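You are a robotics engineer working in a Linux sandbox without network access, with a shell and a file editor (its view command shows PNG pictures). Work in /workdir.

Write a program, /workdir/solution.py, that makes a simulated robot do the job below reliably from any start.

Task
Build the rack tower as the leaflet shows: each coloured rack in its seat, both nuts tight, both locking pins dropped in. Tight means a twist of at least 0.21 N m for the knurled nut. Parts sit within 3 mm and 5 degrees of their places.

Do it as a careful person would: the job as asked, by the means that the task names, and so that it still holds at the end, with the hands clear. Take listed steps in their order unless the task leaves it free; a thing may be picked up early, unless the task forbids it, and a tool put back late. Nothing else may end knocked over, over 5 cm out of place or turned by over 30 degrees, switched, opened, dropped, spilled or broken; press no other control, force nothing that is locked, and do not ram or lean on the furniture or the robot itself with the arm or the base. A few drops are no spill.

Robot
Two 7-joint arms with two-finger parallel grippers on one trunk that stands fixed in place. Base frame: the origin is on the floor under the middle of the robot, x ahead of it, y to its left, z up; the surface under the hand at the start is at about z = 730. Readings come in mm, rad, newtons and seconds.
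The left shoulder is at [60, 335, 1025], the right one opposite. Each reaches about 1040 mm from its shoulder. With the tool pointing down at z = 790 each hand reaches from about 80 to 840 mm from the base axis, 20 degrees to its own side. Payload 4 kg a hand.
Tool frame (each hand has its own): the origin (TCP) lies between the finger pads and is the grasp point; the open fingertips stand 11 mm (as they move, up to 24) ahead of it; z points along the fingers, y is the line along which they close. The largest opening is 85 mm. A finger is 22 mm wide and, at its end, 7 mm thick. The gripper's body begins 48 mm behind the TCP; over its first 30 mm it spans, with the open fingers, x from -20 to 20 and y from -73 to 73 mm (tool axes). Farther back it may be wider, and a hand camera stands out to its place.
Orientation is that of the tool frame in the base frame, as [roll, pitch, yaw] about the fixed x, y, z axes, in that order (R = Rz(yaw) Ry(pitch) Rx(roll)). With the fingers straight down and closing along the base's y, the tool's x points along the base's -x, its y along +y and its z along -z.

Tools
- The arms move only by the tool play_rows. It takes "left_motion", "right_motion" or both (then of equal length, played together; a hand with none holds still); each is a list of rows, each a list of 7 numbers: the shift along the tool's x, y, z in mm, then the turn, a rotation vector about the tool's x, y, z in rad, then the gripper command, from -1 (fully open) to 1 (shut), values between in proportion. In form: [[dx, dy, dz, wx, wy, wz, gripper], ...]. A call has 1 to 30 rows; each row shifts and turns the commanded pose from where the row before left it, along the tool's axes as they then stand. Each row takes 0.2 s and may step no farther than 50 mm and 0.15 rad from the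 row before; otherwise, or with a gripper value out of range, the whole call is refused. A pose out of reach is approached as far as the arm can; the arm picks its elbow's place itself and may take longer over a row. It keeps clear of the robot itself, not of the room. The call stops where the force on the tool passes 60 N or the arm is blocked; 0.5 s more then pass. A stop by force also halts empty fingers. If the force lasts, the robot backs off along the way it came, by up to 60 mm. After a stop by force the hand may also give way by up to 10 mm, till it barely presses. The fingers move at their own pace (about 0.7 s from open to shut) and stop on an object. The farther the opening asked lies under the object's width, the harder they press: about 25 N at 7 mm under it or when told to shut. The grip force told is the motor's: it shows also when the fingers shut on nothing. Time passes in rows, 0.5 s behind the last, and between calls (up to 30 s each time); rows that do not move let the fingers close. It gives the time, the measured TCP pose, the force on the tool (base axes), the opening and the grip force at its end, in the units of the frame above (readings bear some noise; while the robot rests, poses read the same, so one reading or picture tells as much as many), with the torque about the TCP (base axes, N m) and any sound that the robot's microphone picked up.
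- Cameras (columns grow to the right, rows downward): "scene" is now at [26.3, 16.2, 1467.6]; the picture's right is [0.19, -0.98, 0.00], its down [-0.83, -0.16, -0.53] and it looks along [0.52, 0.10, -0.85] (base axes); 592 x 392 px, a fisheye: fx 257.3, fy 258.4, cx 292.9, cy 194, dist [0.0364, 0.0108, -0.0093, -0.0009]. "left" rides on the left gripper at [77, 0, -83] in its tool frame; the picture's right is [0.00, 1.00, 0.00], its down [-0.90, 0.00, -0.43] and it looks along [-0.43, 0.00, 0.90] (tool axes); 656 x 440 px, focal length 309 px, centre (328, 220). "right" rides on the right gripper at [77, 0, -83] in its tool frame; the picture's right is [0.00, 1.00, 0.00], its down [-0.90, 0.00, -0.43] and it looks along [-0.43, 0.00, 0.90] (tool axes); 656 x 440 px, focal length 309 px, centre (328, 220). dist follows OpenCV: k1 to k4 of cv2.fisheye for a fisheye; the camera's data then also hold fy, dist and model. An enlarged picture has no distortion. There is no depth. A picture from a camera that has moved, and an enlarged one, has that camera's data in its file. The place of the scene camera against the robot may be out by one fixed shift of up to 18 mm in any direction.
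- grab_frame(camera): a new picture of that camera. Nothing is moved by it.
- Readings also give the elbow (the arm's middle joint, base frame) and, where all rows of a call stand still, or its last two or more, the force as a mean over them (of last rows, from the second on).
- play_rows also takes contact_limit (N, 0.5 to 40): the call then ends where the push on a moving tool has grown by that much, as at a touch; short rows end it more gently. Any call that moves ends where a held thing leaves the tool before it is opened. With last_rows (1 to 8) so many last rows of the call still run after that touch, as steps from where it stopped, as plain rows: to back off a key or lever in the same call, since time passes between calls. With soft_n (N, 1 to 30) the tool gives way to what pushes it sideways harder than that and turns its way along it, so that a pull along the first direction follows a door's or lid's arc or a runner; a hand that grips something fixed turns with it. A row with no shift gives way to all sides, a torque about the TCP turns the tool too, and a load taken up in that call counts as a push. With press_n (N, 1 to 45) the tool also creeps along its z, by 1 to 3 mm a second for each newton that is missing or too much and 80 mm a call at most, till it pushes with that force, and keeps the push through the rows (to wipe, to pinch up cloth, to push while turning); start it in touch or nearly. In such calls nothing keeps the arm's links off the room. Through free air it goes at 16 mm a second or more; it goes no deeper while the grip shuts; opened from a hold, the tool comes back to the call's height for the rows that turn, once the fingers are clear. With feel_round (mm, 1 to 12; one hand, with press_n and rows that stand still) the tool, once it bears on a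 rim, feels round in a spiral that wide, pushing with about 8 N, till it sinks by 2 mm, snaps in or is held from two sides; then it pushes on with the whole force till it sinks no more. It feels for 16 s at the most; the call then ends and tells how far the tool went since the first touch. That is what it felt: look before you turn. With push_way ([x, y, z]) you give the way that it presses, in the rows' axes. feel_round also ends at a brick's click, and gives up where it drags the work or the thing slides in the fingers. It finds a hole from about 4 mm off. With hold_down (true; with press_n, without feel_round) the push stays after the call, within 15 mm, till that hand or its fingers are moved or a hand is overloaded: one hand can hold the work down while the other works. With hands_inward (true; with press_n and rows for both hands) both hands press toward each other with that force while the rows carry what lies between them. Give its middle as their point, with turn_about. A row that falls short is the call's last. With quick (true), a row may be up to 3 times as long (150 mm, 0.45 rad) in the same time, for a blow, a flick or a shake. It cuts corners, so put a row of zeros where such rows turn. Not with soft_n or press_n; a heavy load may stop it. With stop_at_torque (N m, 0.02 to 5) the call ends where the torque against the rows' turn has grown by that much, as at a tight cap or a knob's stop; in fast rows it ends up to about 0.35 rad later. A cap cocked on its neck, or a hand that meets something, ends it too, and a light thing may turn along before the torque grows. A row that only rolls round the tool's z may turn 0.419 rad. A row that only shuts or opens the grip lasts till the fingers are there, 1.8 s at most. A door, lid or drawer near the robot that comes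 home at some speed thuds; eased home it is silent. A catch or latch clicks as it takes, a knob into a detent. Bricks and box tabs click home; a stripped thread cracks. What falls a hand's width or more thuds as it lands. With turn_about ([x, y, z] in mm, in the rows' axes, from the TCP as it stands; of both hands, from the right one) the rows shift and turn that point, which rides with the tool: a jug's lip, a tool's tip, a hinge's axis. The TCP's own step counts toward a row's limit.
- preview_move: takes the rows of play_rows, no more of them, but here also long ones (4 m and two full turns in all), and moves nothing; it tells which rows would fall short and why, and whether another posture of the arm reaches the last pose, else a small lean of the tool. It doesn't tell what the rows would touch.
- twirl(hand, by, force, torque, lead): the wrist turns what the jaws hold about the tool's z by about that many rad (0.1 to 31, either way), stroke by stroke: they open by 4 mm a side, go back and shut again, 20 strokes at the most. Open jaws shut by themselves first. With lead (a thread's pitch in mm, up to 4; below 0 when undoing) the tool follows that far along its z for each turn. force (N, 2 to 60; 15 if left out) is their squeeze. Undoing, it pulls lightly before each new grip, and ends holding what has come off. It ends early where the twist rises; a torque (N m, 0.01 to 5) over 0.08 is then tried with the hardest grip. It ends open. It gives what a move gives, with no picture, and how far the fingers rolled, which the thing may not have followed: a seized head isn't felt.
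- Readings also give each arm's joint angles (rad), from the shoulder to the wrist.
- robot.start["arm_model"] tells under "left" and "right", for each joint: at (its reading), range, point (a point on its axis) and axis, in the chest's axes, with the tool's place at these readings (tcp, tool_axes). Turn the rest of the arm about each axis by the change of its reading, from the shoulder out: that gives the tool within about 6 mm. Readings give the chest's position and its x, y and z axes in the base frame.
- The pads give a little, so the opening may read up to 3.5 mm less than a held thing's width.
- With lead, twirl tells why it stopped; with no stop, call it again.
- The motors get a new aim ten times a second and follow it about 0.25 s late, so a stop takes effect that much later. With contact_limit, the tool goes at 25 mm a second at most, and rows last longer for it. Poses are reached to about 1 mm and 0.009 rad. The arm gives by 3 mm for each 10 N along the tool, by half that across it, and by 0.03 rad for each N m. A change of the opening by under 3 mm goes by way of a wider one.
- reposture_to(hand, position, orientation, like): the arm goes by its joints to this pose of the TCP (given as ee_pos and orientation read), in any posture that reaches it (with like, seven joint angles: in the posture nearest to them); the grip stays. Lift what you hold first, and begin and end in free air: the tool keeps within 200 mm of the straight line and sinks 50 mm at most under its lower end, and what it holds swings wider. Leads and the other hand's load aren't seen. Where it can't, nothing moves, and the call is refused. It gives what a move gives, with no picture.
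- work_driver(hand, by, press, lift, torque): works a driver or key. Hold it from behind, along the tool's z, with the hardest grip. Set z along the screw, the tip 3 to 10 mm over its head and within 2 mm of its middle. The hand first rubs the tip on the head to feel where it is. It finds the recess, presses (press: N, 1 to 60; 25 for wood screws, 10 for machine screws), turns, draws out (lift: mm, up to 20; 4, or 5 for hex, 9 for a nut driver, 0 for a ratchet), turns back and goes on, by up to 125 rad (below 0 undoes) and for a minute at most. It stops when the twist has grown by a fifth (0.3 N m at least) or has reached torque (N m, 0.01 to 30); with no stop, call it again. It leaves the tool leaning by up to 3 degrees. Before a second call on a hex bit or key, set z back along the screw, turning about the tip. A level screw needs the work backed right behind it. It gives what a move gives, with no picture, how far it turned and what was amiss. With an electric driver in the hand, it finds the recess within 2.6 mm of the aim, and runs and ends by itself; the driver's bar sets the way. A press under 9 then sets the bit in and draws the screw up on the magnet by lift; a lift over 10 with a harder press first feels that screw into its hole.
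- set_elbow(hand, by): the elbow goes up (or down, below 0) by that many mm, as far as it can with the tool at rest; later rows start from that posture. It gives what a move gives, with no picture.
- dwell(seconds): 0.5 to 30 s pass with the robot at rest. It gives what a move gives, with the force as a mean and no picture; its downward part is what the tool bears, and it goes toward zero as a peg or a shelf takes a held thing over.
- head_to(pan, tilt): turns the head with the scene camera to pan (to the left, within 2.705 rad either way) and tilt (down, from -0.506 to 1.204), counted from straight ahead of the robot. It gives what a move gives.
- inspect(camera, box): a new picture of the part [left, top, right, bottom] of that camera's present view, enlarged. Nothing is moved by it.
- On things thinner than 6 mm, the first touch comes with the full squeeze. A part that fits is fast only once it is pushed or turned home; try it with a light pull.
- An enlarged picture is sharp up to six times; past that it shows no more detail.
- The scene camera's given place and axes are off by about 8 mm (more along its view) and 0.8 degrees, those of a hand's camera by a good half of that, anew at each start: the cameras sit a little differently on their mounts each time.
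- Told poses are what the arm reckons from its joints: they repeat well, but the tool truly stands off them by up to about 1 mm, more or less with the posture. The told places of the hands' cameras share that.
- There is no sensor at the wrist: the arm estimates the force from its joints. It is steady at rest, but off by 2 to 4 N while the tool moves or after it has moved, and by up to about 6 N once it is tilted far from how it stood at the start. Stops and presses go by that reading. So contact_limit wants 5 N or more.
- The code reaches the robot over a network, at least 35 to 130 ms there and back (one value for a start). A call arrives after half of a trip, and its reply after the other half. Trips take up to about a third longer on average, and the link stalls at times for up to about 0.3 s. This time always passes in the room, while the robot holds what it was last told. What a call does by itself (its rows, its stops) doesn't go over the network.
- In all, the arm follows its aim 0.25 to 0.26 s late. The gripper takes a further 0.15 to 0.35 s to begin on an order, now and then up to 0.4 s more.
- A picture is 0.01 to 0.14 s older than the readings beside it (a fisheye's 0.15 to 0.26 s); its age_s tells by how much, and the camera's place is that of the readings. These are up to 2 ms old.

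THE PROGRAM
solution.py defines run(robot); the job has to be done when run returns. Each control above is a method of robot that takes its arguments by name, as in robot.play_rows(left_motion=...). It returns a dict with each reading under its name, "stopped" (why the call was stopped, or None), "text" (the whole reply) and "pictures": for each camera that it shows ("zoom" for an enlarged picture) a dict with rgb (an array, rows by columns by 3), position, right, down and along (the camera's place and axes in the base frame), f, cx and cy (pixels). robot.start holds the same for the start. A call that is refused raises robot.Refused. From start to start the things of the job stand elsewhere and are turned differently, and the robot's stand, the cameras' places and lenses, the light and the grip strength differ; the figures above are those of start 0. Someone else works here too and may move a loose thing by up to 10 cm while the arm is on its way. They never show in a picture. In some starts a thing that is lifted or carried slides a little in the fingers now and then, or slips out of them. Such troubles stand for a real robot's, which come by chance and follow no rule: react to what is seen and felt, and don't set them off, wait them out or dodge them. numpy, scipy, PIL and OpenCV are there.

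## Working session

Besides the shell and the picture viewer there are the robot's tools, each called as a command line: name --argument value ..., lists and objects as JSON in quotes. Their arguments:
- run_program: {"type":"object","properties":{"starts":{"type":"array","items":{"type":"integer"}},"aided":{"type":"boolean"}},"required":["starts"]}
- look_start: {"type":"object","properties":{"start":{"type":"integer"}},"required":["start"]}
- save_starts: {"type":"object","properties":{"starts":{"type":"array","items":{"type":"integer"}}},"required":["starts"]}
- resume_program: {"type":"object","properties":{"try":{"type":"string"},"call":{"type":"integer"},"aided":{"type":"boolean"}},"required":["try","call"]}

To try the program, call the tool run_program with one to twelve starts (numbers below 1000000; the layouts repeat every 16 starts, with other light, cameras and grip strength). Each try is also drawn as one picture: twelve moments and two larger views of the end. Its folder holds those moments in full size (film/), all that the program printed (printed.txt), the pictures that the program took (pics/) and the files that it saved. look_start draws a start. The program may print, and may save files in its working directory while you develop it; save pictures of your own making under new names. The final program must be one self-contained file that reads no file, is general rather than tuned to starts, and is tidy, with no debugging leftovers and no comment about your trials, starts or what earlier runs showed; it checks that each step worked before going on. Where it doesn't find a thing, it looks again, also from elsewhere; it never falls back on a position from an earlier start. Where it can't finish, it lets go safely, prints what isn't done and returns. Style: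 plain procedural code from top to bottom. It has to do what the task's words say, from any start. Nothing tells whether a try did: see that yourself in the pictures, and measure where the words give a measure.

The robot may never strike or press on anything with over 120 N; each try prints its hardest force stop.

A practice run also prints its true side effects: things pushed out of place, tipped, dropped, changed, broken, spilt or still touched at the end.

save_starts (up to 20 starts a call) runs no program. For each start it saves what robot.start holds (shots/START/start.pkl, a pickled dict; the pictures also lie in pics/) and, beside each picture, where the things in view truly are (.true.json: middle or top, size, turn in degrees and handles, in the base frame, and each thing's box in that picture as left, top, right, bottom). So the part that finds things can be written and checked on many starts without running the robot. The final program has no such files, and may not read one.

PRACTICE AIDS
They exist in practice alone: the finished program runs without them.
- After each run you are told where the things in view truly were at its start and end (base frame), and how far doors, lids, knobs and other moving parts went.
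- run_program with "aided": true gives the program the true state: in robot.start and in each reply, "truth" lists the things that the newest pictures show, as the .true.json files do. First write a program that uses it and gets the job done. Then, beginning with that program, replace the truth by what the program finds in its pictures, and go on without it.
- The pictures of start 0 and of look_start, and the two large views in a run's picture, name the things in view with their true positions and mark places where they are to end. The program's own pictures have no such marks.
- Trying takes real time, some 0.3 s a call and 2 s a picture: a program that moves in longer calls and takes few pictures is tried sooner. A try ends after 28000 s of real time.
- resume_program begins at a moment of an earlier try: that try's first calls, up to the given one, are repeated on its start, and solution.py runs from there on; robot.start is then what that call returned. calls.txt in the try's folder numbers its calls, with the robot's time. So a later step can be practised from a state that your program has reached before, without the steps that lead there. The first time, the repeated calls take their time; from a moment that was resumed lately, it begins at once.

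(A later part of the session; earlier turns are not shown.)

```bash
cd /workdir; cat src/c_vision.py src/d_arms.py
```

```text
# ------------------------------------------------------------------ solids in space

def solids_at(placed):
    """One table of the solids of all (solids, pose) pairs: axes, middles, half sizes, roundness."""
    rows = np.vstack([solids for solids, _ in placed])
    axes = np.concatenate([np.tile(pose[:3, :3], (len(solids), 1, 1)) for solids, pose in placed])
    middles = np.vstack([place_of(pose, solids[:, :3]) for solids, pose in placed])
    return axes, middles, rows[:, 3:6], rows[:, 6] > 0


def crossings(points, ends, table):
    """Where the ways from the points to the ends enter and leave each solid, as shares of the way."""
    axes, middles, half, is_round = table
    half = half[:, None]
    start = (points - middles[:, None]) @ axes
    way = (ends - middles[:, None]) @ axes - start + 1e-9
    low, high = (-half - start) / way, (half - start) / way
    enter, leave = np.minimum(low, high).max(2), np.maximum(low, high).min(2)
    a, b = (way[..., :2] ** 2).sum(2), (way * start)[..., :2].sum(2)
    root = np.sqrt(np.maximum(b * b - a * ((start[..., :2] ** 2).sum(2) - half[..., 0] ** 2), 0))
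    return (np.where(is_round[:, None], np.maximum(enter, (-b - root) / a), enter),
            np.where(is_round[:, None], np.minimum(leave, (-b + root) / a), leave))


def hidden(points, eye, table):
    """Which points have a solid between them and the eye."""
    axes, middles, half, is_round = table
    centre = points.mean(0)
    ray = centre - eye
    along = np.clip((middles - eye) @ ray / (ray @ ray), 0, 1)
    near = (norm(eye + along[:, None] * ray - middles, axis=1)
            < norm(half, axis=1) + along * norm(points - centre, axis=1).max() + 30)
    enter, leave = crossings(points, eye, (axes[near], middles[near], half[near] - 0.3, is_round[near]))
    return (np.minimum(leave, 1) > np.maximum(enter, 0)).any(0)


def distances(points, table):
    """The distance of each point from the nearest solid, below 0 inside it."""
    axes, middles, half, is_round = table
    out = np.abs((points - middles[:, None]) @ axes)
    radial = np.hypot(out[is_round, :, 0], out[is_round, :, 1])
    out[is_round, :, 0] = out[is_round, :, 1] = radial
    out -= half[:, None]
    out[is_round, :, 1] = np.minimum(out[is_round, :, 1], 0)
    return (norm(np.maximum(out, 0), axis=2) + np.minimum(out.max(2), 0)).min(0)


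def heights_over(spots, table, ground):
    """How high the solids stand over the given x, y places."""
    count = len(spots)
    enter, leave = crossings(np.column_stack([spots, np.full(count, ground + 1000.0)]),
                             np.column_stack([spots, np.full(count, float(ground))]), table)
    return ground + 1000 * np.maximum((1 - enter) * (leave > enter), 0).max(0)


# ------------------------------------------------------------------ pictures and edges

def make_view(picture, hand, tool, opening):
    """A picture with its camera, its colour gradients and the gripper that is in its way."""
    rgb = picture["rgb"].astype(np.float32)
    tone = cv2.GaussianBlur(np.sqrt(rgb + 4), (0, 0), 0.8)
    axes = np.column_stack([picture["right"], picture["down"], picture["along"]])
    told = frame(picture["position"], Rotation.from_matrix(axes).as_matrix())
    return {"rgb": rgb, "tone": tone, "told": told, "camera": told, "hand": hand, "tool": tool,
            "f": picture["f"], "centre": np.array([picture["cx"], picture["cy"]]) - 0.5,
            "gx": cv2.Sobel(tone, cv2.CV_32F, 1, 0, scale=1 / 8),
            "gy": cv2.Sobel(tone, cv2.CV_32F, 0, 1, scale=1 / 8),
            "gripper": (gripper_solids(opening, 1.5)[:FINGER_SOLIDS], tool)}


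def pixels(view, points):
    """Pixels of points that are given in the camera's frame."""
    return view["f"] * points[..., :2] / np.maximum(points[..., 2:], 1) + view["centre"]


def project(view, points):
    return pixels(view, place_of(inv(view["camera"]), points))


def in_picture(view, uv, border=3):
    height, width = view["rgb"].shape[:2]
    return ((uv > border) & (uv < (width - 1 - border, height - 1 - border))).all(-1)


def sample(image, uv):
    grid = uv.astype(np.float32).reshape(uv.shape[0], -1, 2)
    values = cv2.remap(image, grid, None, cv2.INTER_LINEAR, borderMode=cv2.BORDER_REPLICATE)
    return values.reshape(uv.shape[:-1] + image.shape[2:])


def outline(model, eye):
    """Points and directions of a model's edges, with the contours of its cylinders seen from the eye."""
    edges = [model["edges"]]
    for x, y, z, radius, _, half, _ in model["cylinders"]:
        to_eye = eye - (x, y, z)
        bearing = np.arctan2(to_eye[1], to_eye[0])
        spread = np.arccos(min(1.0, radius / (np.hypot(*to_eye[:2]) + 1e-9)))
        for angle in (bearing - spread, bearing + spread)[:2 * (spread > 0.1)]:
            foot = np.array([x + radius * np.cos(angle), y + radius * np.sin(angle), z])
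            edges.append(line(foot - (0, 0, half - 1), foot + (0, 0, half - 1), 2 + half / 40))
        for end in (-1, 1):
            rim = circle(x, y, z + end * (half - 0.2), radius - 0.2, 32)
            faces_eye = ((rim[:, :2] - (x, y)) @ to_eye[:2]) > (radius - 0.2) ** 2
            edges.append(rim[faces_eye != (end * to_eye[2] > half)])
    return np.vstack(edges)


def seen_edges(model, pose, view, others):
    """The edge points of a model that a view shows, with their pixels, normals and pixels per mm."""
    eye = view["camera"][:3, 3]
    edges = outline(model, place_of(inv(pose), eye))
    to_camera = inv(view["camera"]) @ pose
    points = place_of(to_camera, edges[:, :3])
    uv = pixels(view, points)
    way = pixels(view, points + 0.2 * edges[:, 3:] @ to_camera[:3, :3].T) - uv
    scale = view["f"] / np.maximum(points[:, 2], 1)
    keep = in_picture(view, uv) & (points[:, 2] > 20) & (norm(way, axis=1) > 0.02 * scale)
    if keep.any():
        table = solids_at([(model["solids"], pose), view["gripper"]] + others)
        keep[keep] = ~hidden(place_of(pose, edges[keep, :3]), eye, table)
    normal = way[keep, ::-1] * (1, -1) / norm(way[keep], axis=1, keepdims=True)
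    if model["paint"] == "dark":
        outward = uv[keep] - pixels(view, place_of(to_camera, model["middle"]))
        normal *= np.sign((normal * outward).sum(1, keepdims=True))
    return edges[keep, :3], uv[keep], normal, scale[keep]


def edge_profiles(view, uv, normal, offsets, dark):
    """The strength of edges that run across each normal, at the offsets along it."""
    spots = uv[:, None] + normal[:, None] * offsets[..., None]
    gx, gy = sample(view["gx"], spots), sample(view["gy"], spots)
    nx, ny = normal[:, None, :1], normal[:, None, 1:]
    across, along = gx * nx + gy * ny, gy * nx - gx * ny
    strength = across.sum(2) / np.sqrt(3) if dark else norm(across, axis=2)
    return np.maximum(strength - 0.7 * norm(along, axis=2), 0)


def match_edges(model, pose, view, others, reach):
    """For each visible edge point, the likeliest edge in the picture within reach (mm)."""
    points, uv, normal, scale = seen_edges(model, pose, view, others)
    if len(points) < 6:
        return None
    span = max(reach * np.median(scale), 1.5)
    step = max(0.5, span / 16)
    offsets = np.arange(-np.ceil(span / step) - 1, np.ceil(span / step) + 2) * step
    strength = edge_profiles(view, uv, normal, offsets, model["paint"] == "dark")
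    before, at, after = strength[:, :-2], strength[:, 1:-1], strength[:, 2:]
    merit = np.sqrt(at) * (at >= before) * (at > after) * np.exp(-(offsets[1:-1] / span) ** 2)
    best = np.arange(len(points)), merit.argmax(1)
    bend = np.minimum(before[best] - 2 * at[best] + after[best], -1e-6)
    offset = offsets[1:-1][best[1]] + step * np.clip((before[best] - after[best]) / bend / 2, -1, 1)
    offset += 0.4 * (model["paint"] == "dark")
    weight = np.clip((at[best] - 0.08) / 0.4, 0, 1) * (merit[best] > 0)
    return {"view": view, "points": points, "normal": normal, "scale": scale, "weight": weight,
            "target": uv + normal * offset[:, None], "offset": offset}


def solve(matches, relation, x, sigma, noise):
    """Robust least squares for x, where relation(x) gives each match's model in its camera's frame."""
    def errors(x):
        return np.concatenate([
            ((pixels(m["view"], place_of(pose, m["points"])) - m["target"]) * m["normal"]).sum(1) / m["scale"]
            for m, pose in zip(matches, relation(x))])

    weight = np.concatenate([m["weight"] * min(1, 60 / len(m["weight"])) for m in matches])
    noise = np.maximum(noise, np.concatenate([0.3 / m["scale"] for m in matches]))
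    error = errors(x)
    probe = np.minimum(sigma, 1) * 1e-3
    slope = np.column_stack([(errors(x + step) - error) / step.sum() for step in np.diag(probe)])
    change = np.zeros(len(x))
    for _ in range(5):
        pull = slope.T * (weight / noise ** 2 / (1 + ((error + slope @ change) / noise / 2) ** 2) ** 2)
        change = np.linalg.solve(pull @ slope + np.diag(sigma ** -2.0), -pull @ error - x / sigma ** 2)
    return x + change


def support(model, pose, views, others):
    """The share of a model's visible edge points that lie on an edge, and how many points that is."""
    hits = count = 0
    for view in views:
        match = match_edges(model, pose, view, others, 1.2)
        if match:
            hits += (match["weight"] * (np.abs(match["offset"]) < np.maximum(1, 0.7 * match["scale"]))).sum()
            count += len(match["weight"])
    return hits / (count + 10), count


def fit(model, pose, views, others, sigma, reaches, pivot=None, x=np.zeros(6)):
    """Move a model from a guessed pose onto the edges in the views; sigma is the guess's doubt about the pivot."""
    if pivot is None:
        pivot = frame(place_of(pose, model["middle"]))
    sigma = np.array(sigma, float)

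    def moved(x):
        return pivot @ small(x) @ inv(pivot) @ pose

    for reach in reaches:
        matches = [m for m in (match_edges(model, moved(x), v, others, reach) for v in views) if m]
        if not matches:
            break
        to_cameras = [inv(m["view"]["camera"]) for m in matches]
        x = solve(matches, lambda x: np.array(to_cameras) @ moved(x), x, sigma, reach / 4)
    return moved(x)


# ------------------------------------------------------------------ the arms' reach

HANDS = ("left", "right")
SIDE = {"left": 1, "right": -1}
SIGNS = {"left": np.array([-1, 1, 1, 1, 1, 1, 1]), "right": np.array([1, 1, -1, 1, -1, 1, -1])}
# The forearm could roll farther, but the wrist would then flip over.
LIMITS = np.array([3.05, 2.2, 3.05, 2.53, 2.2, 2.04, 3.05])
UPPER_ARM, FOREARM, WRIST = 420.7, 314.4, 309.5
FULL_SPAN, EASY_SPAN = 731, 724
EFFORTS = np.array([1, 1, 1, 1, 1.6, 1, 0.25])
SWIVELS = rad([0, 15, -15, 30, -30, 45, -45, 60, -60])


def shoulder(hand):
    return np.array([60, 335.4 * SIDE[hand], 1024.8])


def pointing(place, bearing, lean=0.0):
    """A tool that points down, its camera toward the bearing; a lean above 0 lifts the camera."""
    return frame(place) @ turn("z", bearing) @ turn("y", -lean) @ turn("x", np.pi)


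def tool_at(hand, joints):
    pose = frame(shoulder(hand))
    for angle, axis, length in zip(joints * SIGNS[hand], "zyzyzyz", (0, UPPER_ARM, 0, FOREARM, 0, WRIST, 0)):
        pose = pose @ turn(axis, angle) @ shift(z=length)
    return pose @ turn("z", np.pi)


def turns(axis, angles):
    i, j = {"y": (2, 0), "z": (0, 1)}[axis]
    axes = np.zeros(np.shape(angles) + (3, 3)) + np.eye(3)
    axes[..., i, i] = axes[..., j, j] = np.cos(angles)
    axes[..., j, i], axes[..., i, j] = np.sin(angles), -np.sin(angles)
    return axes


def three_joints(axes, sign):
    """The angles about z, y and z that make up a rotation, the middle one with the given sign."""
    return np.stack([np.arctan2(sign * axes[..., 1, 2], sign * axes[..., 0, 2]),
                     sign * np.arccos(np.clip(axes[..., 2, 2], -1, 1)),
                     np.arctan2(sign * axes[..., 2, 1], -sign * axes[..., 2, 0])], -1)


def postures(hand, tools, near=None):
    """For each tool pose the easiest joint angles, and their strain, which is infinite out of reach."""
    tools = np.asarray(tools)
    wrist = tools[:, :3, 3] - WRIST * tools[:, :3, 2] - shoulder(hand)
    span = norm(wrist, axis=1)
    bend = np.arccos(np.clip((span ** 2 - UPPER_ARM ** 2 - FOREARM ** 2) / (2 * UPPER_ARM * FOREARM), -1, 1))
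    inner = np.arctan2(FOREARM * np.sin(bend), UPPER_ARM + FOREARM * np.cos(bend))
    upper = (turns("z", np.arctan2(wrist[:, 1], wrist[:, 0])) @ turns("y", np.arccos(wrist[:, 2] / span))
             @ turns("z", SWIVELS[:, None]) @ turns("y", -inner))
    rest = (upper @ turns("y", bend)).swapaxes(-1, -2) @ tools[:, :3, :3] @ turns("z", np.pi)
    elbow = np.broadcast_to(bend[:, None], upper.shape[:2] + (1,))
    joints = np.concatenate([np.concatenate([three_joints(upper, a), elbow, three_joints(rest, b)], -1)
                             for a in (1, -1) for b in (1, -1)]) * SIGNS[hand]
    room = LIMITS - np.abs(joints)
    strain = ((np.maximum(0.5 - room, 0) ** 2).sum(-1) * 8 + np.tile(SWIVELS, 4)[:, None] ** 2
              + 0.3 * joints[..., 2] ** 2 + 0.15 * joints[..., 4] ** 2 + np.maximum(span - 700, 0) / 30)
    beyond = (room.min(-1) < 0.1) | (span > FULL_SPAN) | (wrist[:, 0] < 90)
    choice = strain + 100 * beyond + (0 if near is None else 0.6 * (np.abs(joints - near) * EFFORTS).max(-1))
    strain[beyond] = np.inf
    best = choice.argmin(0), np.arange(len(tools))
    return joints[best], strain[best]


def within_reach(hand, tool):
    """A tool pose, drawn level toward the shoulder if the arm would be stretched too far."""
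    wrist = tool[:3, 3] - WRIST * tool[:3, 2] - shoulder(hand)
    share = np.sqrt(max(EASY_SPAN ** 2 - wrist[2] ** 2, 0)) / norm(wrist[:2])
    return shift(*min(share - 1, 0) * wrist[:2]) @ tool


def posture(hand, tool, near=None):
    return postures(hand, [tool], near)[0][0]
```

```bash
cd /workdir; cat src/e_find.py
```

```text
# ------------------------------------------------------------------ finding things

AREA, CELL = np.array([[200, -620], [1040, 740]]), 2.0
PAINTS = ("dark", "bright", "red")
UPRIGHT = np.eye(4)
COLOURS = {"red": (1, 0.44, 0.54), "yellow": (1, 0.92, 0.52), "green": (0.44, 1, 0.75), "blue": (0.34, 0.55, 1),
           "pink": (0.99, 0.63, 0.92), "white": (0.9, 0.95, 1)}

# How each kind of thing may lie: its pose on a surface, those surfaces above the table, the heights at
# which its outline is sought, and the turns to try. Without surfaces, it lies so only after a fall.
LIES = {
    "base": [(UPRIGHT, (MAT - 12, MAT, MAT + 12), (16,), range(-45, 46, 3))],
    "leaflet": [(turn("y", rad(30)), (0,), (8, 48, 88), range(-30, 31, 2))],
    "shelf": [(UPRIGHT, (0, MAT, RESTS), (8,), range(0, 360, 3))],
    "top plate": [(UPRIGHT, (0, MAT, RESTS), (8,), range(0, 360, 3))],
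    "rack": [(UPRIGHT, (0, MAT), (24, 40), range(0, 180, 10)),
             (shift(-22, 0, 26.3) @ turn("y", np.pi / 2), (), (48,), range(0, 360, 10)),
             (shift(0, 22, 40.8) @ turn("x", np.pi / 2), (), (80,), range(0, 360, 10)),
             (shift(0, 0, 43.5) @ turn("x", np.pi), (), (40,), range(0, 180, 10))],
    "spacer": [(UPRIGHT, (0, MAT), (16, 40), (0,)),
               (shift(-21, 0, 10.15) @ turn("y", np.pi / 2), (0, MAT), (8,), range(0, 180, 15))],
    "nut": [(UPRIGHT, (0, MAT), (16,), (0,)),
            (shift(-11.5, 0, 15) @ turn("y", np.pi / 2), (0, MAT), (16,), range(0, 180, 15))],
    "pin": [(shift(-169, 0, 2.5) @ turn("y", rad(88.2)), (0, MAT), (8,), range(0, 360, 3))]}


def open_part(view):
    """The part of a picture that the gripper doesn't cover."""
    if "open" not in view:
        height, width = view["rgb"].shape[:2]
        u, v = np.meshgrid(np.arange(2, width, 4), np.arange(2, height, 4))
        rays = np.dstack([(np.dstack([u, v]) - view["centre"]) / view["f"], np.ones(u.shape)]).reshape(-1, 3)
        covered = hidden(place_of(view["camera"], 300 * rays), view["camera"][:3, 3], solids_at([view["gripper"]]))
        free = cv2.erode(1 - covered.reshape(u.shape).astype(np.float32), np.ones((5, 5)), borderValue=0)
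        view["open"] = cv2.resize(free, (width, height))
    return view["open"]


def plan_maps(views, z, area):
    """A level plane as the views show it: the direction of its edges (two maps), and each of the PAINTS."""
    size = tuple(int(n) for n in (area[1] - area[0]) / CELL)
    total, seen = np.zeros(size[::-1] + (5,), np.float32), np.zeros(size[::-1], np.float32)
    plane = np.array([[CELL, 0, area[0, 0]], [0, CELL, area[0, 1]], [0, 0, z], [0, 0, 1]])
    for view in views:
        lens = np.array([[view["f"], 0, view["centre"][0]], [0, view["f"], view["centre"][1]], [0, 0, 1]])
        warp = lens @ inv(view["camera"])[:3] @ plane
        weight, tone = (cv2.warpPerspective(image, warp, size, flags=cv2.INTER_LINEAR | cv2.WARP_INVERSE_MAP)
                        for image in (open_part(view), view["tone"]))
        x, y = np.arange(size[0]), np.arange(size[1])[:, None]
        depth = warp[2, 0] * x + warp[2, 1] * y + warp[2, 2]
        weight *= (depth > 60) * np.minimum(1, (view["camera"][2, 3] - z) / np.maximum(depth, 1))
        left, top, width, height = cv2.boundingRect((weight > 0).astype(np.uint8))
        if min(width, height) < 5:
            continue
        window = np.s_[top:top + height, left:left + width]
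        tone, weight = tone[window], weight[window]
        gx, gy = cv2.Sobel(tone, cv2.CV_32F, 1, 0, scale=1 / 8), cv2.Sobel(tone, cv2.CV_32F, 0, 1, scale=1 / 8)
        xx, yy, xy = (np.einsum("ijk,ijk->ij", a, b) for a, b in ((gx, gx), (gy, gy), (gx, gy)))
        red, green, blue = cv2.split(tone)
        light = np.maximum(np.maximum(red, green), blue)
        around = cv2.morphologyEx(cv2.blur(light, (3, 3)), cv2.MORPH_CLOSE, np.ones((19, 19)))
        energy = xx + yy + 0.3
        coloured = (light - np.minimum(np.minimum(red, green), blue) - 2.5) / 2.5
        knobbly = cv2.blur((xx + yy) / energy, (5, 5)) * np.clip(light / 4 - 2, 0, 1) * 1.5
        paints = [2.2 * (1 - light / (around + 1)), np.maximum(coloured, knobbly),
                  2.5 * (red - np.maximum(green, blue)) / (red + 1)]
        maps = cv2.merge([(xx - yy) / energy, 2 * xy / energy] + [np.clip(paint, 0, 1) for paint in paints])
        total[window] += maps * weight[..., None]
        seen[window] += weight
    return cv2.GaussianBlur(total / (seen[..., None] + 0.3), (0, 0), 0.8)


def stencil(model, pose, height):
    """What a model at the origin would show in the plan maps of a height."""
    edges = outline(model, place_of(inv(pose), (0, 0, 5000)))
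    points, ways = place_of(pose, edges[:, :3]), edges[:, 3:] @ pose[:3, :3].T
    reach = int(norm(points[:, :2], axis=1).max() / CELL) + 5
    maps = np.zeros((2 * reach + 1, 2 * reach + 1, 5), np.float32)
    keep = (np.abs(points[:, 2] - height) < 7) & (np.abs(ways[:, 2]) < 0.9)
    if model["paint"] == "bright":
        keep &= edges[:, 2] < 30
    double = 2 * np.arctan2(ways[keep, 1], ways[keep, 0])
    columns, rows = (np.rint(points[keep, :2] / CELL).astype(int) + reach).T
    np.add.at(maps[..., :2], (rows, columns), -np.column_stack([np.cos(double), np.sin(double)]) / max(keep.sum(), 1))
    if model["paint"]:
        x, y = np.meshgrid(*[np.arange(-reach, reach + 1) * CELL] * 2)
        gap = distances(np.column_stack([x.ravel(), y.ravel(), np.full(x.size, height)]),
                        solids_at([(model["solids"], pose)])).reshape(x.shape)
        inside, ring = gap < 0.6, (gap > 2) & (gap < 8)
        maps[..., 2 + PAINTS.index(model["paint"])] = inside / inside.sum() - ring / ring.sum()
    return maps


def candidates(kind, views, area, count, maps, ground=None):
    """The likeliest poses of a kind of thing in an area; maps keeps the plan maps for the next kind.

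    With ground, a height map of the area, the thing may have fallen onto anything there.
    """
    model, found = MODELS[kind], []
    for lie, surfaces, heights, yaws in LIES[kind]:
        levels = dict.fromkeys(TABLE_Z + np.array(surfaces, int), 1)
        if ground is not None:
            nearby = cv2.dilate(ground, np.ones((int(np.ptp(model["skin"], axis=0).max() / CELL),) * 2))
            levels = {z: (ground < z + 13) & (nearby > z - 5)
                      for z in range(TABLE_Z, min(int(ground.max()), TABLE_Z + 176) + 5, MAT)}
        for z, height in product(levels, heights):
            if z + height not in maps:
                maps[z + height] = cv2.split(plan_maps(views, z + height, area))
        best, chosen = {}, {}
        for yaw in yaws if levels else ():
            stencils = [cv2.split(stencil(model, turn("z", rad(yaw)) @ lie, height)) for height in heights]
            for z, allowed in levels.items():
                score = allowed * sum(cv2.filter2D(plan, -1, kernel, borderType=cv2.BORDER_CONSTANT)
                                      for height, kernels in zip(heights, stencils)
                                      for plan, kernel in zip(maps[z + height], kernels) if kernel.any()) / len(heights)
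                chosen[z] = np.where(score > best.get(z, -1), yaw, chosen.get(z, 0))
                best[z] = np.maximum(score, best.get(z, -1))
        if best:
            level, score = np.argmax(list(best.values()), 0), np.max(list(best.values()), 0)
            peaks = np.argwhere((score == cv2.dilate(score, np.ones((9, 9)))) & (score > 0.1))
            for row, column in peaks[np.argsort(-score[tuple(peaks.T)])[:count]]:
                z = list(best)[level[row, column]]
                pose = shift(*(area[0] + CELL * np.array([column, row])), z) @ turn("z", rad(chosen[z][row, column]))
                found.append((score[row, column], pose @ lie))
    return sorted(found, key=lambda entry: -entry[0])


def around(pose, reach):
    return pose[:2, 3] + np.array([[-reach], [reach]])


def base_in(view, guess):
    """The base as one view shows it by its told camera, which may be well out, and its support."""
    model, alone = MODELS["base"], [dict(view, camera=view["told"])]
    fits = [fit(model, pose, alone, [], (8, 8, 12, 0.015, 0.015, 0.03), (6, 4, 3, 2, 1.5))
            for _, pose in candidates("base", alone, around(guess, 170), 3, {})
            if apart(pose, guess)[0] < 45]
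    return max([(support(model, pose, alone, [])[0], pose) for pose in fits], key=lambda f: f[0], default=(0, guess))


def showing(views, point, count):
    """The nearest views that have a point in their open part."""
    def shows(view):
        uv = project(view, np.array([point]))
        return in_picture(view, uv)[0] and sample(open_part(view), uv)[0] > 0.5
    return sorted(filter(shows, views), key=lambda view: norm(view["camera"][:3, 3] - point))[:count]


def find_base(views):
    for _, guess in candidates("base", views, AREA, 6, {}):
        for view in showing(views, guess[:3, 3], 4):
            share, pose = base_in(view, guess)
            if share > 0.6:
                return shift(*pose[:2, 3], TABLE_Z + MAT) @ turn("z", yaw_of(pose))
    return None


def calibrate(views, base):
    """Fit the base and the open pads to all views, and so for each hand the error of its arm and its camera's mount."""
    model = MODELS["base"]
    singles = [(view, *base_in(view, base)) for view in showing(views, base[:3, 3], 20)]
    views = [view for view, share, _ in singles if share > 0.5]
    if min(sum(view["hand"] == hand for view in views) for hand in HANDS) < 3:
        return None
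    matches = [match_edges(model, pose, dict(view, camera=view["told"]), [], 1.5)
               for view, share, pose in singles if share > 0.5]
    sigma = np.r_[15, 15, 0.02, 1e-4, 1e-4, 0.05, [0.8, 0.8, 0.5, 5, 5, 8, 0.01, 0.01, 0.01] * 2,
                  [0.4, 0.4, 0.4, 0.001, 0.001, 0.001] * len(views)]

    def errors(x):
        return {hand: (shift(*own[:3]), small(own[3:])) for hand, own in zip(HANDS, x[6:24].reshape(2, 9))}

    def relation(x):
        """The base in each camera's frame, then the tool."""
        of = errors(x)
        mounted = [view["told"] @ of[view["hand"]][1] for view in views]
        return ([inv(of[view["hand"]][0] @ camera @ small(own)) @ base @ small(x[:6])
                 for view, camera, own in zip(views, mounted, x[24:].reshape(-1, 6))]
                + [inv(camera) @ view["tool"] for view, camera in zip(views, mounted)])

    x = np.zeros(len(sigma))
    for noise in (20, 5, 1.5, 0.9, 0.6, 0.4, 0.3):
        if noise < 1:
            matches = [match_edges(each, pose, dict(view, camera=UPRIGHT, gripper=(OPEN_PADS["solids"], tool)), [], 3 * noise)
                       for each, pose, view, tool in zip([model] * len(views) + [OPEN_PADS] * len(views), relation(x),
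                                                         views * 2, relation(x)[len(views):] * 2)]
        x = solve(matches, relation, x, sigma, noise)
    return base @ small(x[:6]), errors(x)


def tone_at(points, views, others):
    """The usual colour of points in the views, as square roots."""
    tones = [np.zeros((0, 3))]
    for view in views:
        uv = project(view, points)
        seen = in_picture(view, uv) & ~hidden(points, view["camera"][:3, 3], solids_at([view["gripper"]] + others))
        if seen.any():
            tones.append(sample(view["tone"], uv[seen]))
    tones = np.vstack(tones)
    return np.median(tones, axis=0) if len(tones) else np.ones(3)


def tone_of(model, pose, views, others):
    points = model["skin"][::max(1, len(model["skin"]) // 150)]
    points = points + 0.15 * (model["middle"] - points) * (model["paint"] is not None)
    return tone_at(place_of(pose, points), views, others)


def likeness(tones, name):
    """By how much tones are nearer to one of the COLOURS than to all the rest."""
    hues = tones / tones.max(-1, keepdims=True)
    gaps = {other: norm(hues - np.float32(colour), axis=-1) for other, colour in COLOURS.items()}
    return np.min([gap for other, gap in gaps.items() if other != name], axis=0) - gaps[name]


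def at_rest(model, pose, others):
    """The pose that a thing at that place would sink to, on the table and on what is low enough to bear it."""
    axes, middles, half, is_round = solids_at(others)
    heights = place_of(pose, model["skin"])[:, 2]
    low = middles[:, 2] + (np.abs(axes[:, 2]) * half).sum(1) < heights.min() + max(0.45 * np.ptp(heights), 18)
    low[0] = True
    ground = axes[low], middles[low], half[low], is_round[low]
    for _ in range(2):
        middle = place_of(pose, model["middle"])
        points = place_of(pose, model["skin"])
        points = points[points[:, 2] < points[:, 2].min() + 25]
        gaps = points[:, 2] - heights_over(points[:, :2], ground, TABLE_Z)
        z, by_x, by_y = linprog((1, 0, 0), -np.column_stack([np.ones(len(points)), (points - middle)[:, :2]]), gaps,
                                bounds=[(None, None), (-0.3, 0.3), (-0.3, 0.3)]).x
        pose = frame(middle) @ small((0, 0, z, by_y, -by_x, 0)) @ frame(-middle) @ pose
    return pose


def settled(model, pose, views, others, reaches):
    """A thing's pose fitted in plan; on flat ground its height and tilt are taken from that."""
    rest = at_rest(model, pose, others)
    sunk = norm(place_of(rest, model["skin"]) - place_of(pose, model["skin"]), axis=1).max()
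    if abs(np.sin(2 * lean_of(rest))) < 0.08 and sunk < 5.5:
        return fit(model, rest, views, others, (4, 4, 0.02, 2e-4, 2e-4, 0.08), reaches)
    return fit(model, shift(z=max(TABLE_Z - place_of(pose, model["skin"])[:, 2].min(), 0)) @ pose, views, others,
               (4, 4, 0.1, 0.004, 0.004, 0.08), reaches)


def collar_down(pose, views, others):
    """A nut's pose with its brass collar at the end where the views show it."""
    collar, head = MODELS["nut"]["solids"][:, None]
    poses = pose, pose @ shift(z=23) @ turn("x", np.pi)
    tones = [tone_at(place_of(each, surface(collar, 3)), views, others + [(head, each)]) for each in poses]
    warmth = [(tone[0] - tone[2]) / tone.max() for tone in tones]
    return poses[int(warmth[1] > max(warmth[0], 0.05))]


def best_fit(model, starts, views, others, sigma, reaches):
    """The best supported of the fits from several poses, and its support."""
    fits = [fit(model, start, views, others, sigma, reaches) for start in starts]
    return max(((pose, support(model, pose, views, others)[0]) for pose in fits), key=lambda entry: entry[1])


def refine(kind, pose, views, others):
    """Fit a thing from a rough pose. Gives the pose and its support."""
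    model = MODELS[kind]
    views = showing(views, place_of(pose, model["middle"] * (1, 1, 0.3 if kind in ("leaflet", "pin") else 1)), 6)

    if kind == "leaflet":
        return best_fit(model, [pose], views, others, (6, 6, 0.1, 0.005, 0.005, 0.1), (6, 4, 3, 2, 1.5))
    if kind == "pin" and lean_of(pose) < 0.8:
        leans = [(a, b) for a in np.arange(-3, 4) * 0.06 for b in np.arange(-3, 4) * 0.06 if np.hypot(a, b) < 0.2]
        starts = [pose @ small((0, 0, 0, a, b, 0)) for a, b in leans]
        return best_fit(model, starts, views, others, (3, 3, 1, 0.03, 0.03, 0.01), (6, 4, 2, 1.5))
    sigma = (5, 5, 1.5, 0.04, 0.04, 0.1)
    best = best_fit(model, [pose, at_rest(model, pose, others)], views, others, sigma, (6, 4, 3, 2, 1.5))
    pitch = {"rack": 9, "shelf": 6, "top plate": 6}.get(kind, 3)
    spins = {"rack": (-0.15, 0.15), "shelf": (np.pi,), "top plate": (np.pi,)}.get(kind, ())
    for _ in range(3):
        heading = turn("z", yaw_of(best[0]))
        steps = [shift(*place_of(heading, (pitch * i, pitch * j, 0))) @ best[0]
                 for i, j in ((0, 0), (1, 0), (-1, 0), (0, 1), (0, -1))]
        steps += [best[0] @ turn("z", spin) for spin in spins]
        again = best_fit(model, [at_rest(model, step, others) for step in steps], views, others, sigma, (4, 3, 2, 1.5))
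        if again[1] < best[1] + 0.01:
            break
        best = again
    pose = collar_down(best[0], views, others) if kind == "nut" else best[0]
    return settled(model, pose, views, others, (2, 1.5)), best[1]


def colour_patches(view, colour):
    """Where a view suits the coloured faces of a rack, and where its white tubes and labels; each from -1 to 1."""
    paint = np.clip(likeness(view["tone"], colour) / 0.1, -1, 1)
    whole = cv2.morphologyEx(paint, cv2.MORPH_CLOSE, np.ones((15, 15)))
    white = np.clip(likeness(view["tone"], "white") / 0.1, -1, 1) * 0.5 - 0.3
    return np.dstack([0.7 * whole + 0.3 * paint, np.maximum(1.1 * whole - 0.4 * paint, white)]) * open_part(view)[..., None]


def on_table(points, board):
    x, y, _ = place_of(inv(board), points).T
    return (TABLE_X[0] < x) & (x < TABLE_X[1]) & (TABLE_Y[0] < y) & (y < TABLE_Y[1])


def painted(views, patches, points, blur):
    return np.array([sample(cv2.GaussianBlur(patch, (0, 0), blur), project(view, points))
                     for view, patch in zip(views, patches)])


def cover_patches(views, patches, tries, spreads):
    """Vary tries, each a rack's middle and a quaternion, till one covers the patches best. Gives its pose and cover."""
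    eyes = np.array([view["camera"][:3, 3] for view in views])
    face = np.array(list(product(BOTH, *[np.linspace(-0.85, 0.85, 7)] * 2)))
    faces, half = np.vstack([np.roll(face, axis, 1) for axis in range(3)]), np.array([26.3, 40.8, 22])
    x, y, z = np.abs(faces + (0, 0, 0.3)).T
    white = (x == 1) & (y < 0.6) & (z < 0.5) | (faces[:, 2] > 0.1) & (faces[:, 2] < 0.7)
    faces[faces[:, 2] > 0.1, :2] *= 0.85
    random, count = np.random.default_rng(0), len(tries)
    for spread in spreads:
        tries[:, 3:] /= norm(tries[:, 3:], axis=1, keepdims=True)
        tries = np.repeat(tries, 10, 0) + spread * random.normal(0, [9] * 3 + [0.15] * 4, (10 * count, 7))
        axes = Rotation.from_quat(tries[:, 3:]).as_matrix()
        paint = painted(views, patches, faces * half @ axes.swapaxes(1, 2) + tries[:, None, :3], 2 + 2 * spread)
        paint = np.where(white, paint[..., 1], paint[..., 0]).reshape(len(views), -1, 3, 2, 49).mean(4)
        sights = eyes - tries[:, None, :3]
        areas = np.maximum((sights @ axes / half / norm(sights, axis=2, keepdims=True) ** 3)[..., None] * BOTH, 0)
        scores = np.einsum("vtas,tvas->t", paint, areas)
        tries = tries[np.argsort(-scores)[:count]]
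    return frame(tries[0, :3], axes[scores.argmax()]), scores.max() / areas[scores.argmax()].sum()


def fallen_rack(colour, views, others):
    """A rack that may lie any way up, found by its colour, as (kind, pose, support); or None."""
    model, middle = MODELS["rack"], frame(MODELS["rack"]["middle"])
    (x0, y0), (x1, y1) = AREA
    spots = np.mgrid[x0:x1:10, y0:y1:10, TABLE_Z + 20:TABLE_Z + 230:10].reshape(3, -1, 21).transpose(1, 2, 0)
    patches = [colour_patches(view, colour) for view in views]
    scores = (painted(views, patches, spots, 12) - 0.7 * painted(views, patches, spots, 45))[..., 0].sum(0)
    spots = spots.reshape(-1, 3)[np.argsort(-scores.ravel())[:1500]]
    spots = spots[(distances(spots, solids_at(others)) > 10) & on_table(spots, others[0][1])]
    views = showing(views, spots[0], 5) if len(spots) else []
    if len(views) < 2:
        return None
    patches = [colour_patches(view, colour) for view in views]
    tries = np.hstack([np.tile(spots[0], (300, 1)), np.random.default_rng(0).normal(size=(300, 4))])
    first, _ = cover_patches(views, patches, tries, 0.75 ** np.arange(7))
    found = []
    for roll in rad([0, 90, 180, 270]):
        start = np.r_[first[:3, 3], Rotation.from_matrix((first @ turn("y", roll))[:3, :3]).as_quat()]
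        rough, cover = cover_patches(views, patches, np.tile(start, (80, 1)), 0.75 ** np.arange(3, 10))
        if cover > 0.45 and distances(rough[None, :3, 3], solids_at(others))[0] > 12:
            pose, share = refine("rack", rough @ inv(middle), views, others)
            distance, angle = apart(pose @ middle, rough)
            if distance > 7 or angle > 0.2:
                pose = rough @ inv(middle)
                share = support(model, pose, views, others)[0]
            found.append((share + cover + 0.25 * (roll == 0), pose, share))
    _, pose, share = max(found, key=lambda entry: entry[0], default=(0, None, 0))
    return ("rack", pose, share) if share > 0.25 else None


def clashes(kind, pose, others):
    """Whether a thing would lie in or under the others."""
    skin = MODELS[kind]["skin"]
    points = place_of(pose, skin[::max(1, len(skin) // 100)])
    return (heights_over(points[:, :2], solids_at(others), TABLE_Z) > points[:, 2] + 2).mean() > 0.2


def plausible(kind, pose, views, others, colours):
    """Whether a fitted thing lies on something and has the colour of its kind, a rack one of the given colours."""
    model = MODELS[kind]
    views = showing(views, place_of(pose, model["middle"]), 6)
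    points = place_of(pose, model["skin"])
    if kind != "leaflet" and (points[:, 2] - heights_over(points[:, :2], solids_at(others), TABLE_Z)).min() > 6:
        return False
    if kind == "pin":
        return likeness(tone_at(place_of(pose, circle(0, 0, 169, 3, 12)[:, :3]), views, others), "red") > -0.05
    tone = tone_of(model, pose, views, others)
    if kind == "rack":
        return max(likeness(tone, colour) for colour in colours) > -0.08
    if kind in ("shelf", "top plate"):
        return (likeness(tone, "blue") > 0) == (kind == "top plate")
    return kind == "leaflet" or tone.max() < 11


def doubtful(kind, pose):
    """A rack that isn't upright shows few edges, or any that are near its caps."""
    return kind == "rack" and lean_of(pose) > 0.8


def find_things(wanted, colours, views, others, area=AREA, fallen=False):
    """Find up to the wanted number of each kind; the first of the others is the board. Gives (kind, pose, support)."""
    found, maps, wanted, ground = [], {}, dict(wanted), None
    if fallen:
        ground = relief(others)[0][tuple(slice(low, low + int(size / CELL))
                                         for low, size in zip(cells(area[0]), area[1] - area[0]))].T.copy()
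    for group in (("leaflet",), ("top plate", "shelf"), ("rack",), ("nut", "spacer"), ("pin",)):
        guesses = [(score, kind, pose) for kind in group if wanted.get(kind)
                   for score, pose in candidates(kind, views, area, 8 + 3 * wanted[kind], maps, ground)]
        fits = []
        for _, kind, pose in sorted(guesses, key=lambda guess: -guess[0]):
            firm = [(k, p) for k, p, share in fits
                    if share > (0.8 if MODELS[k]["paint"] == "dark" else 0.68) and not doubtful(k, p)]
            taken = others[1:] + [(MODELS[k]["solids"], p) for k, p in firm]
            if (sum(k == kind for k, _ in firm) < wanted[kind] + (len(guesses) > 30)
                    and on_table(place_of(pose, MODELS[kind]["middle"]), others[0][1])
                    and not clashes(kind, shift(z=8 * fallen) @ pose, taken)
                    and (kind != "rack" or plausible(kind, shift(z=-8) @ pose, views, others, colours))):
                pose, share = refine(kind, pose, views, others)
                if share > 0.4 and plausible(kind, pose, views, others, colours):
                    fits.append((kind, pose, share))
        for kind, pose, share in sorted(fits, key=lambda entry: 0.25 * doubtful(*entry[:2]) - entry[2]):
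            if wanted[kind] and not clashes(kind, pose, others):
                wanted[kind] -= 1
                others = others + [(MODELS[kind]["solids"], pose)]
                found.append((kind, pose, share))
    return found
```

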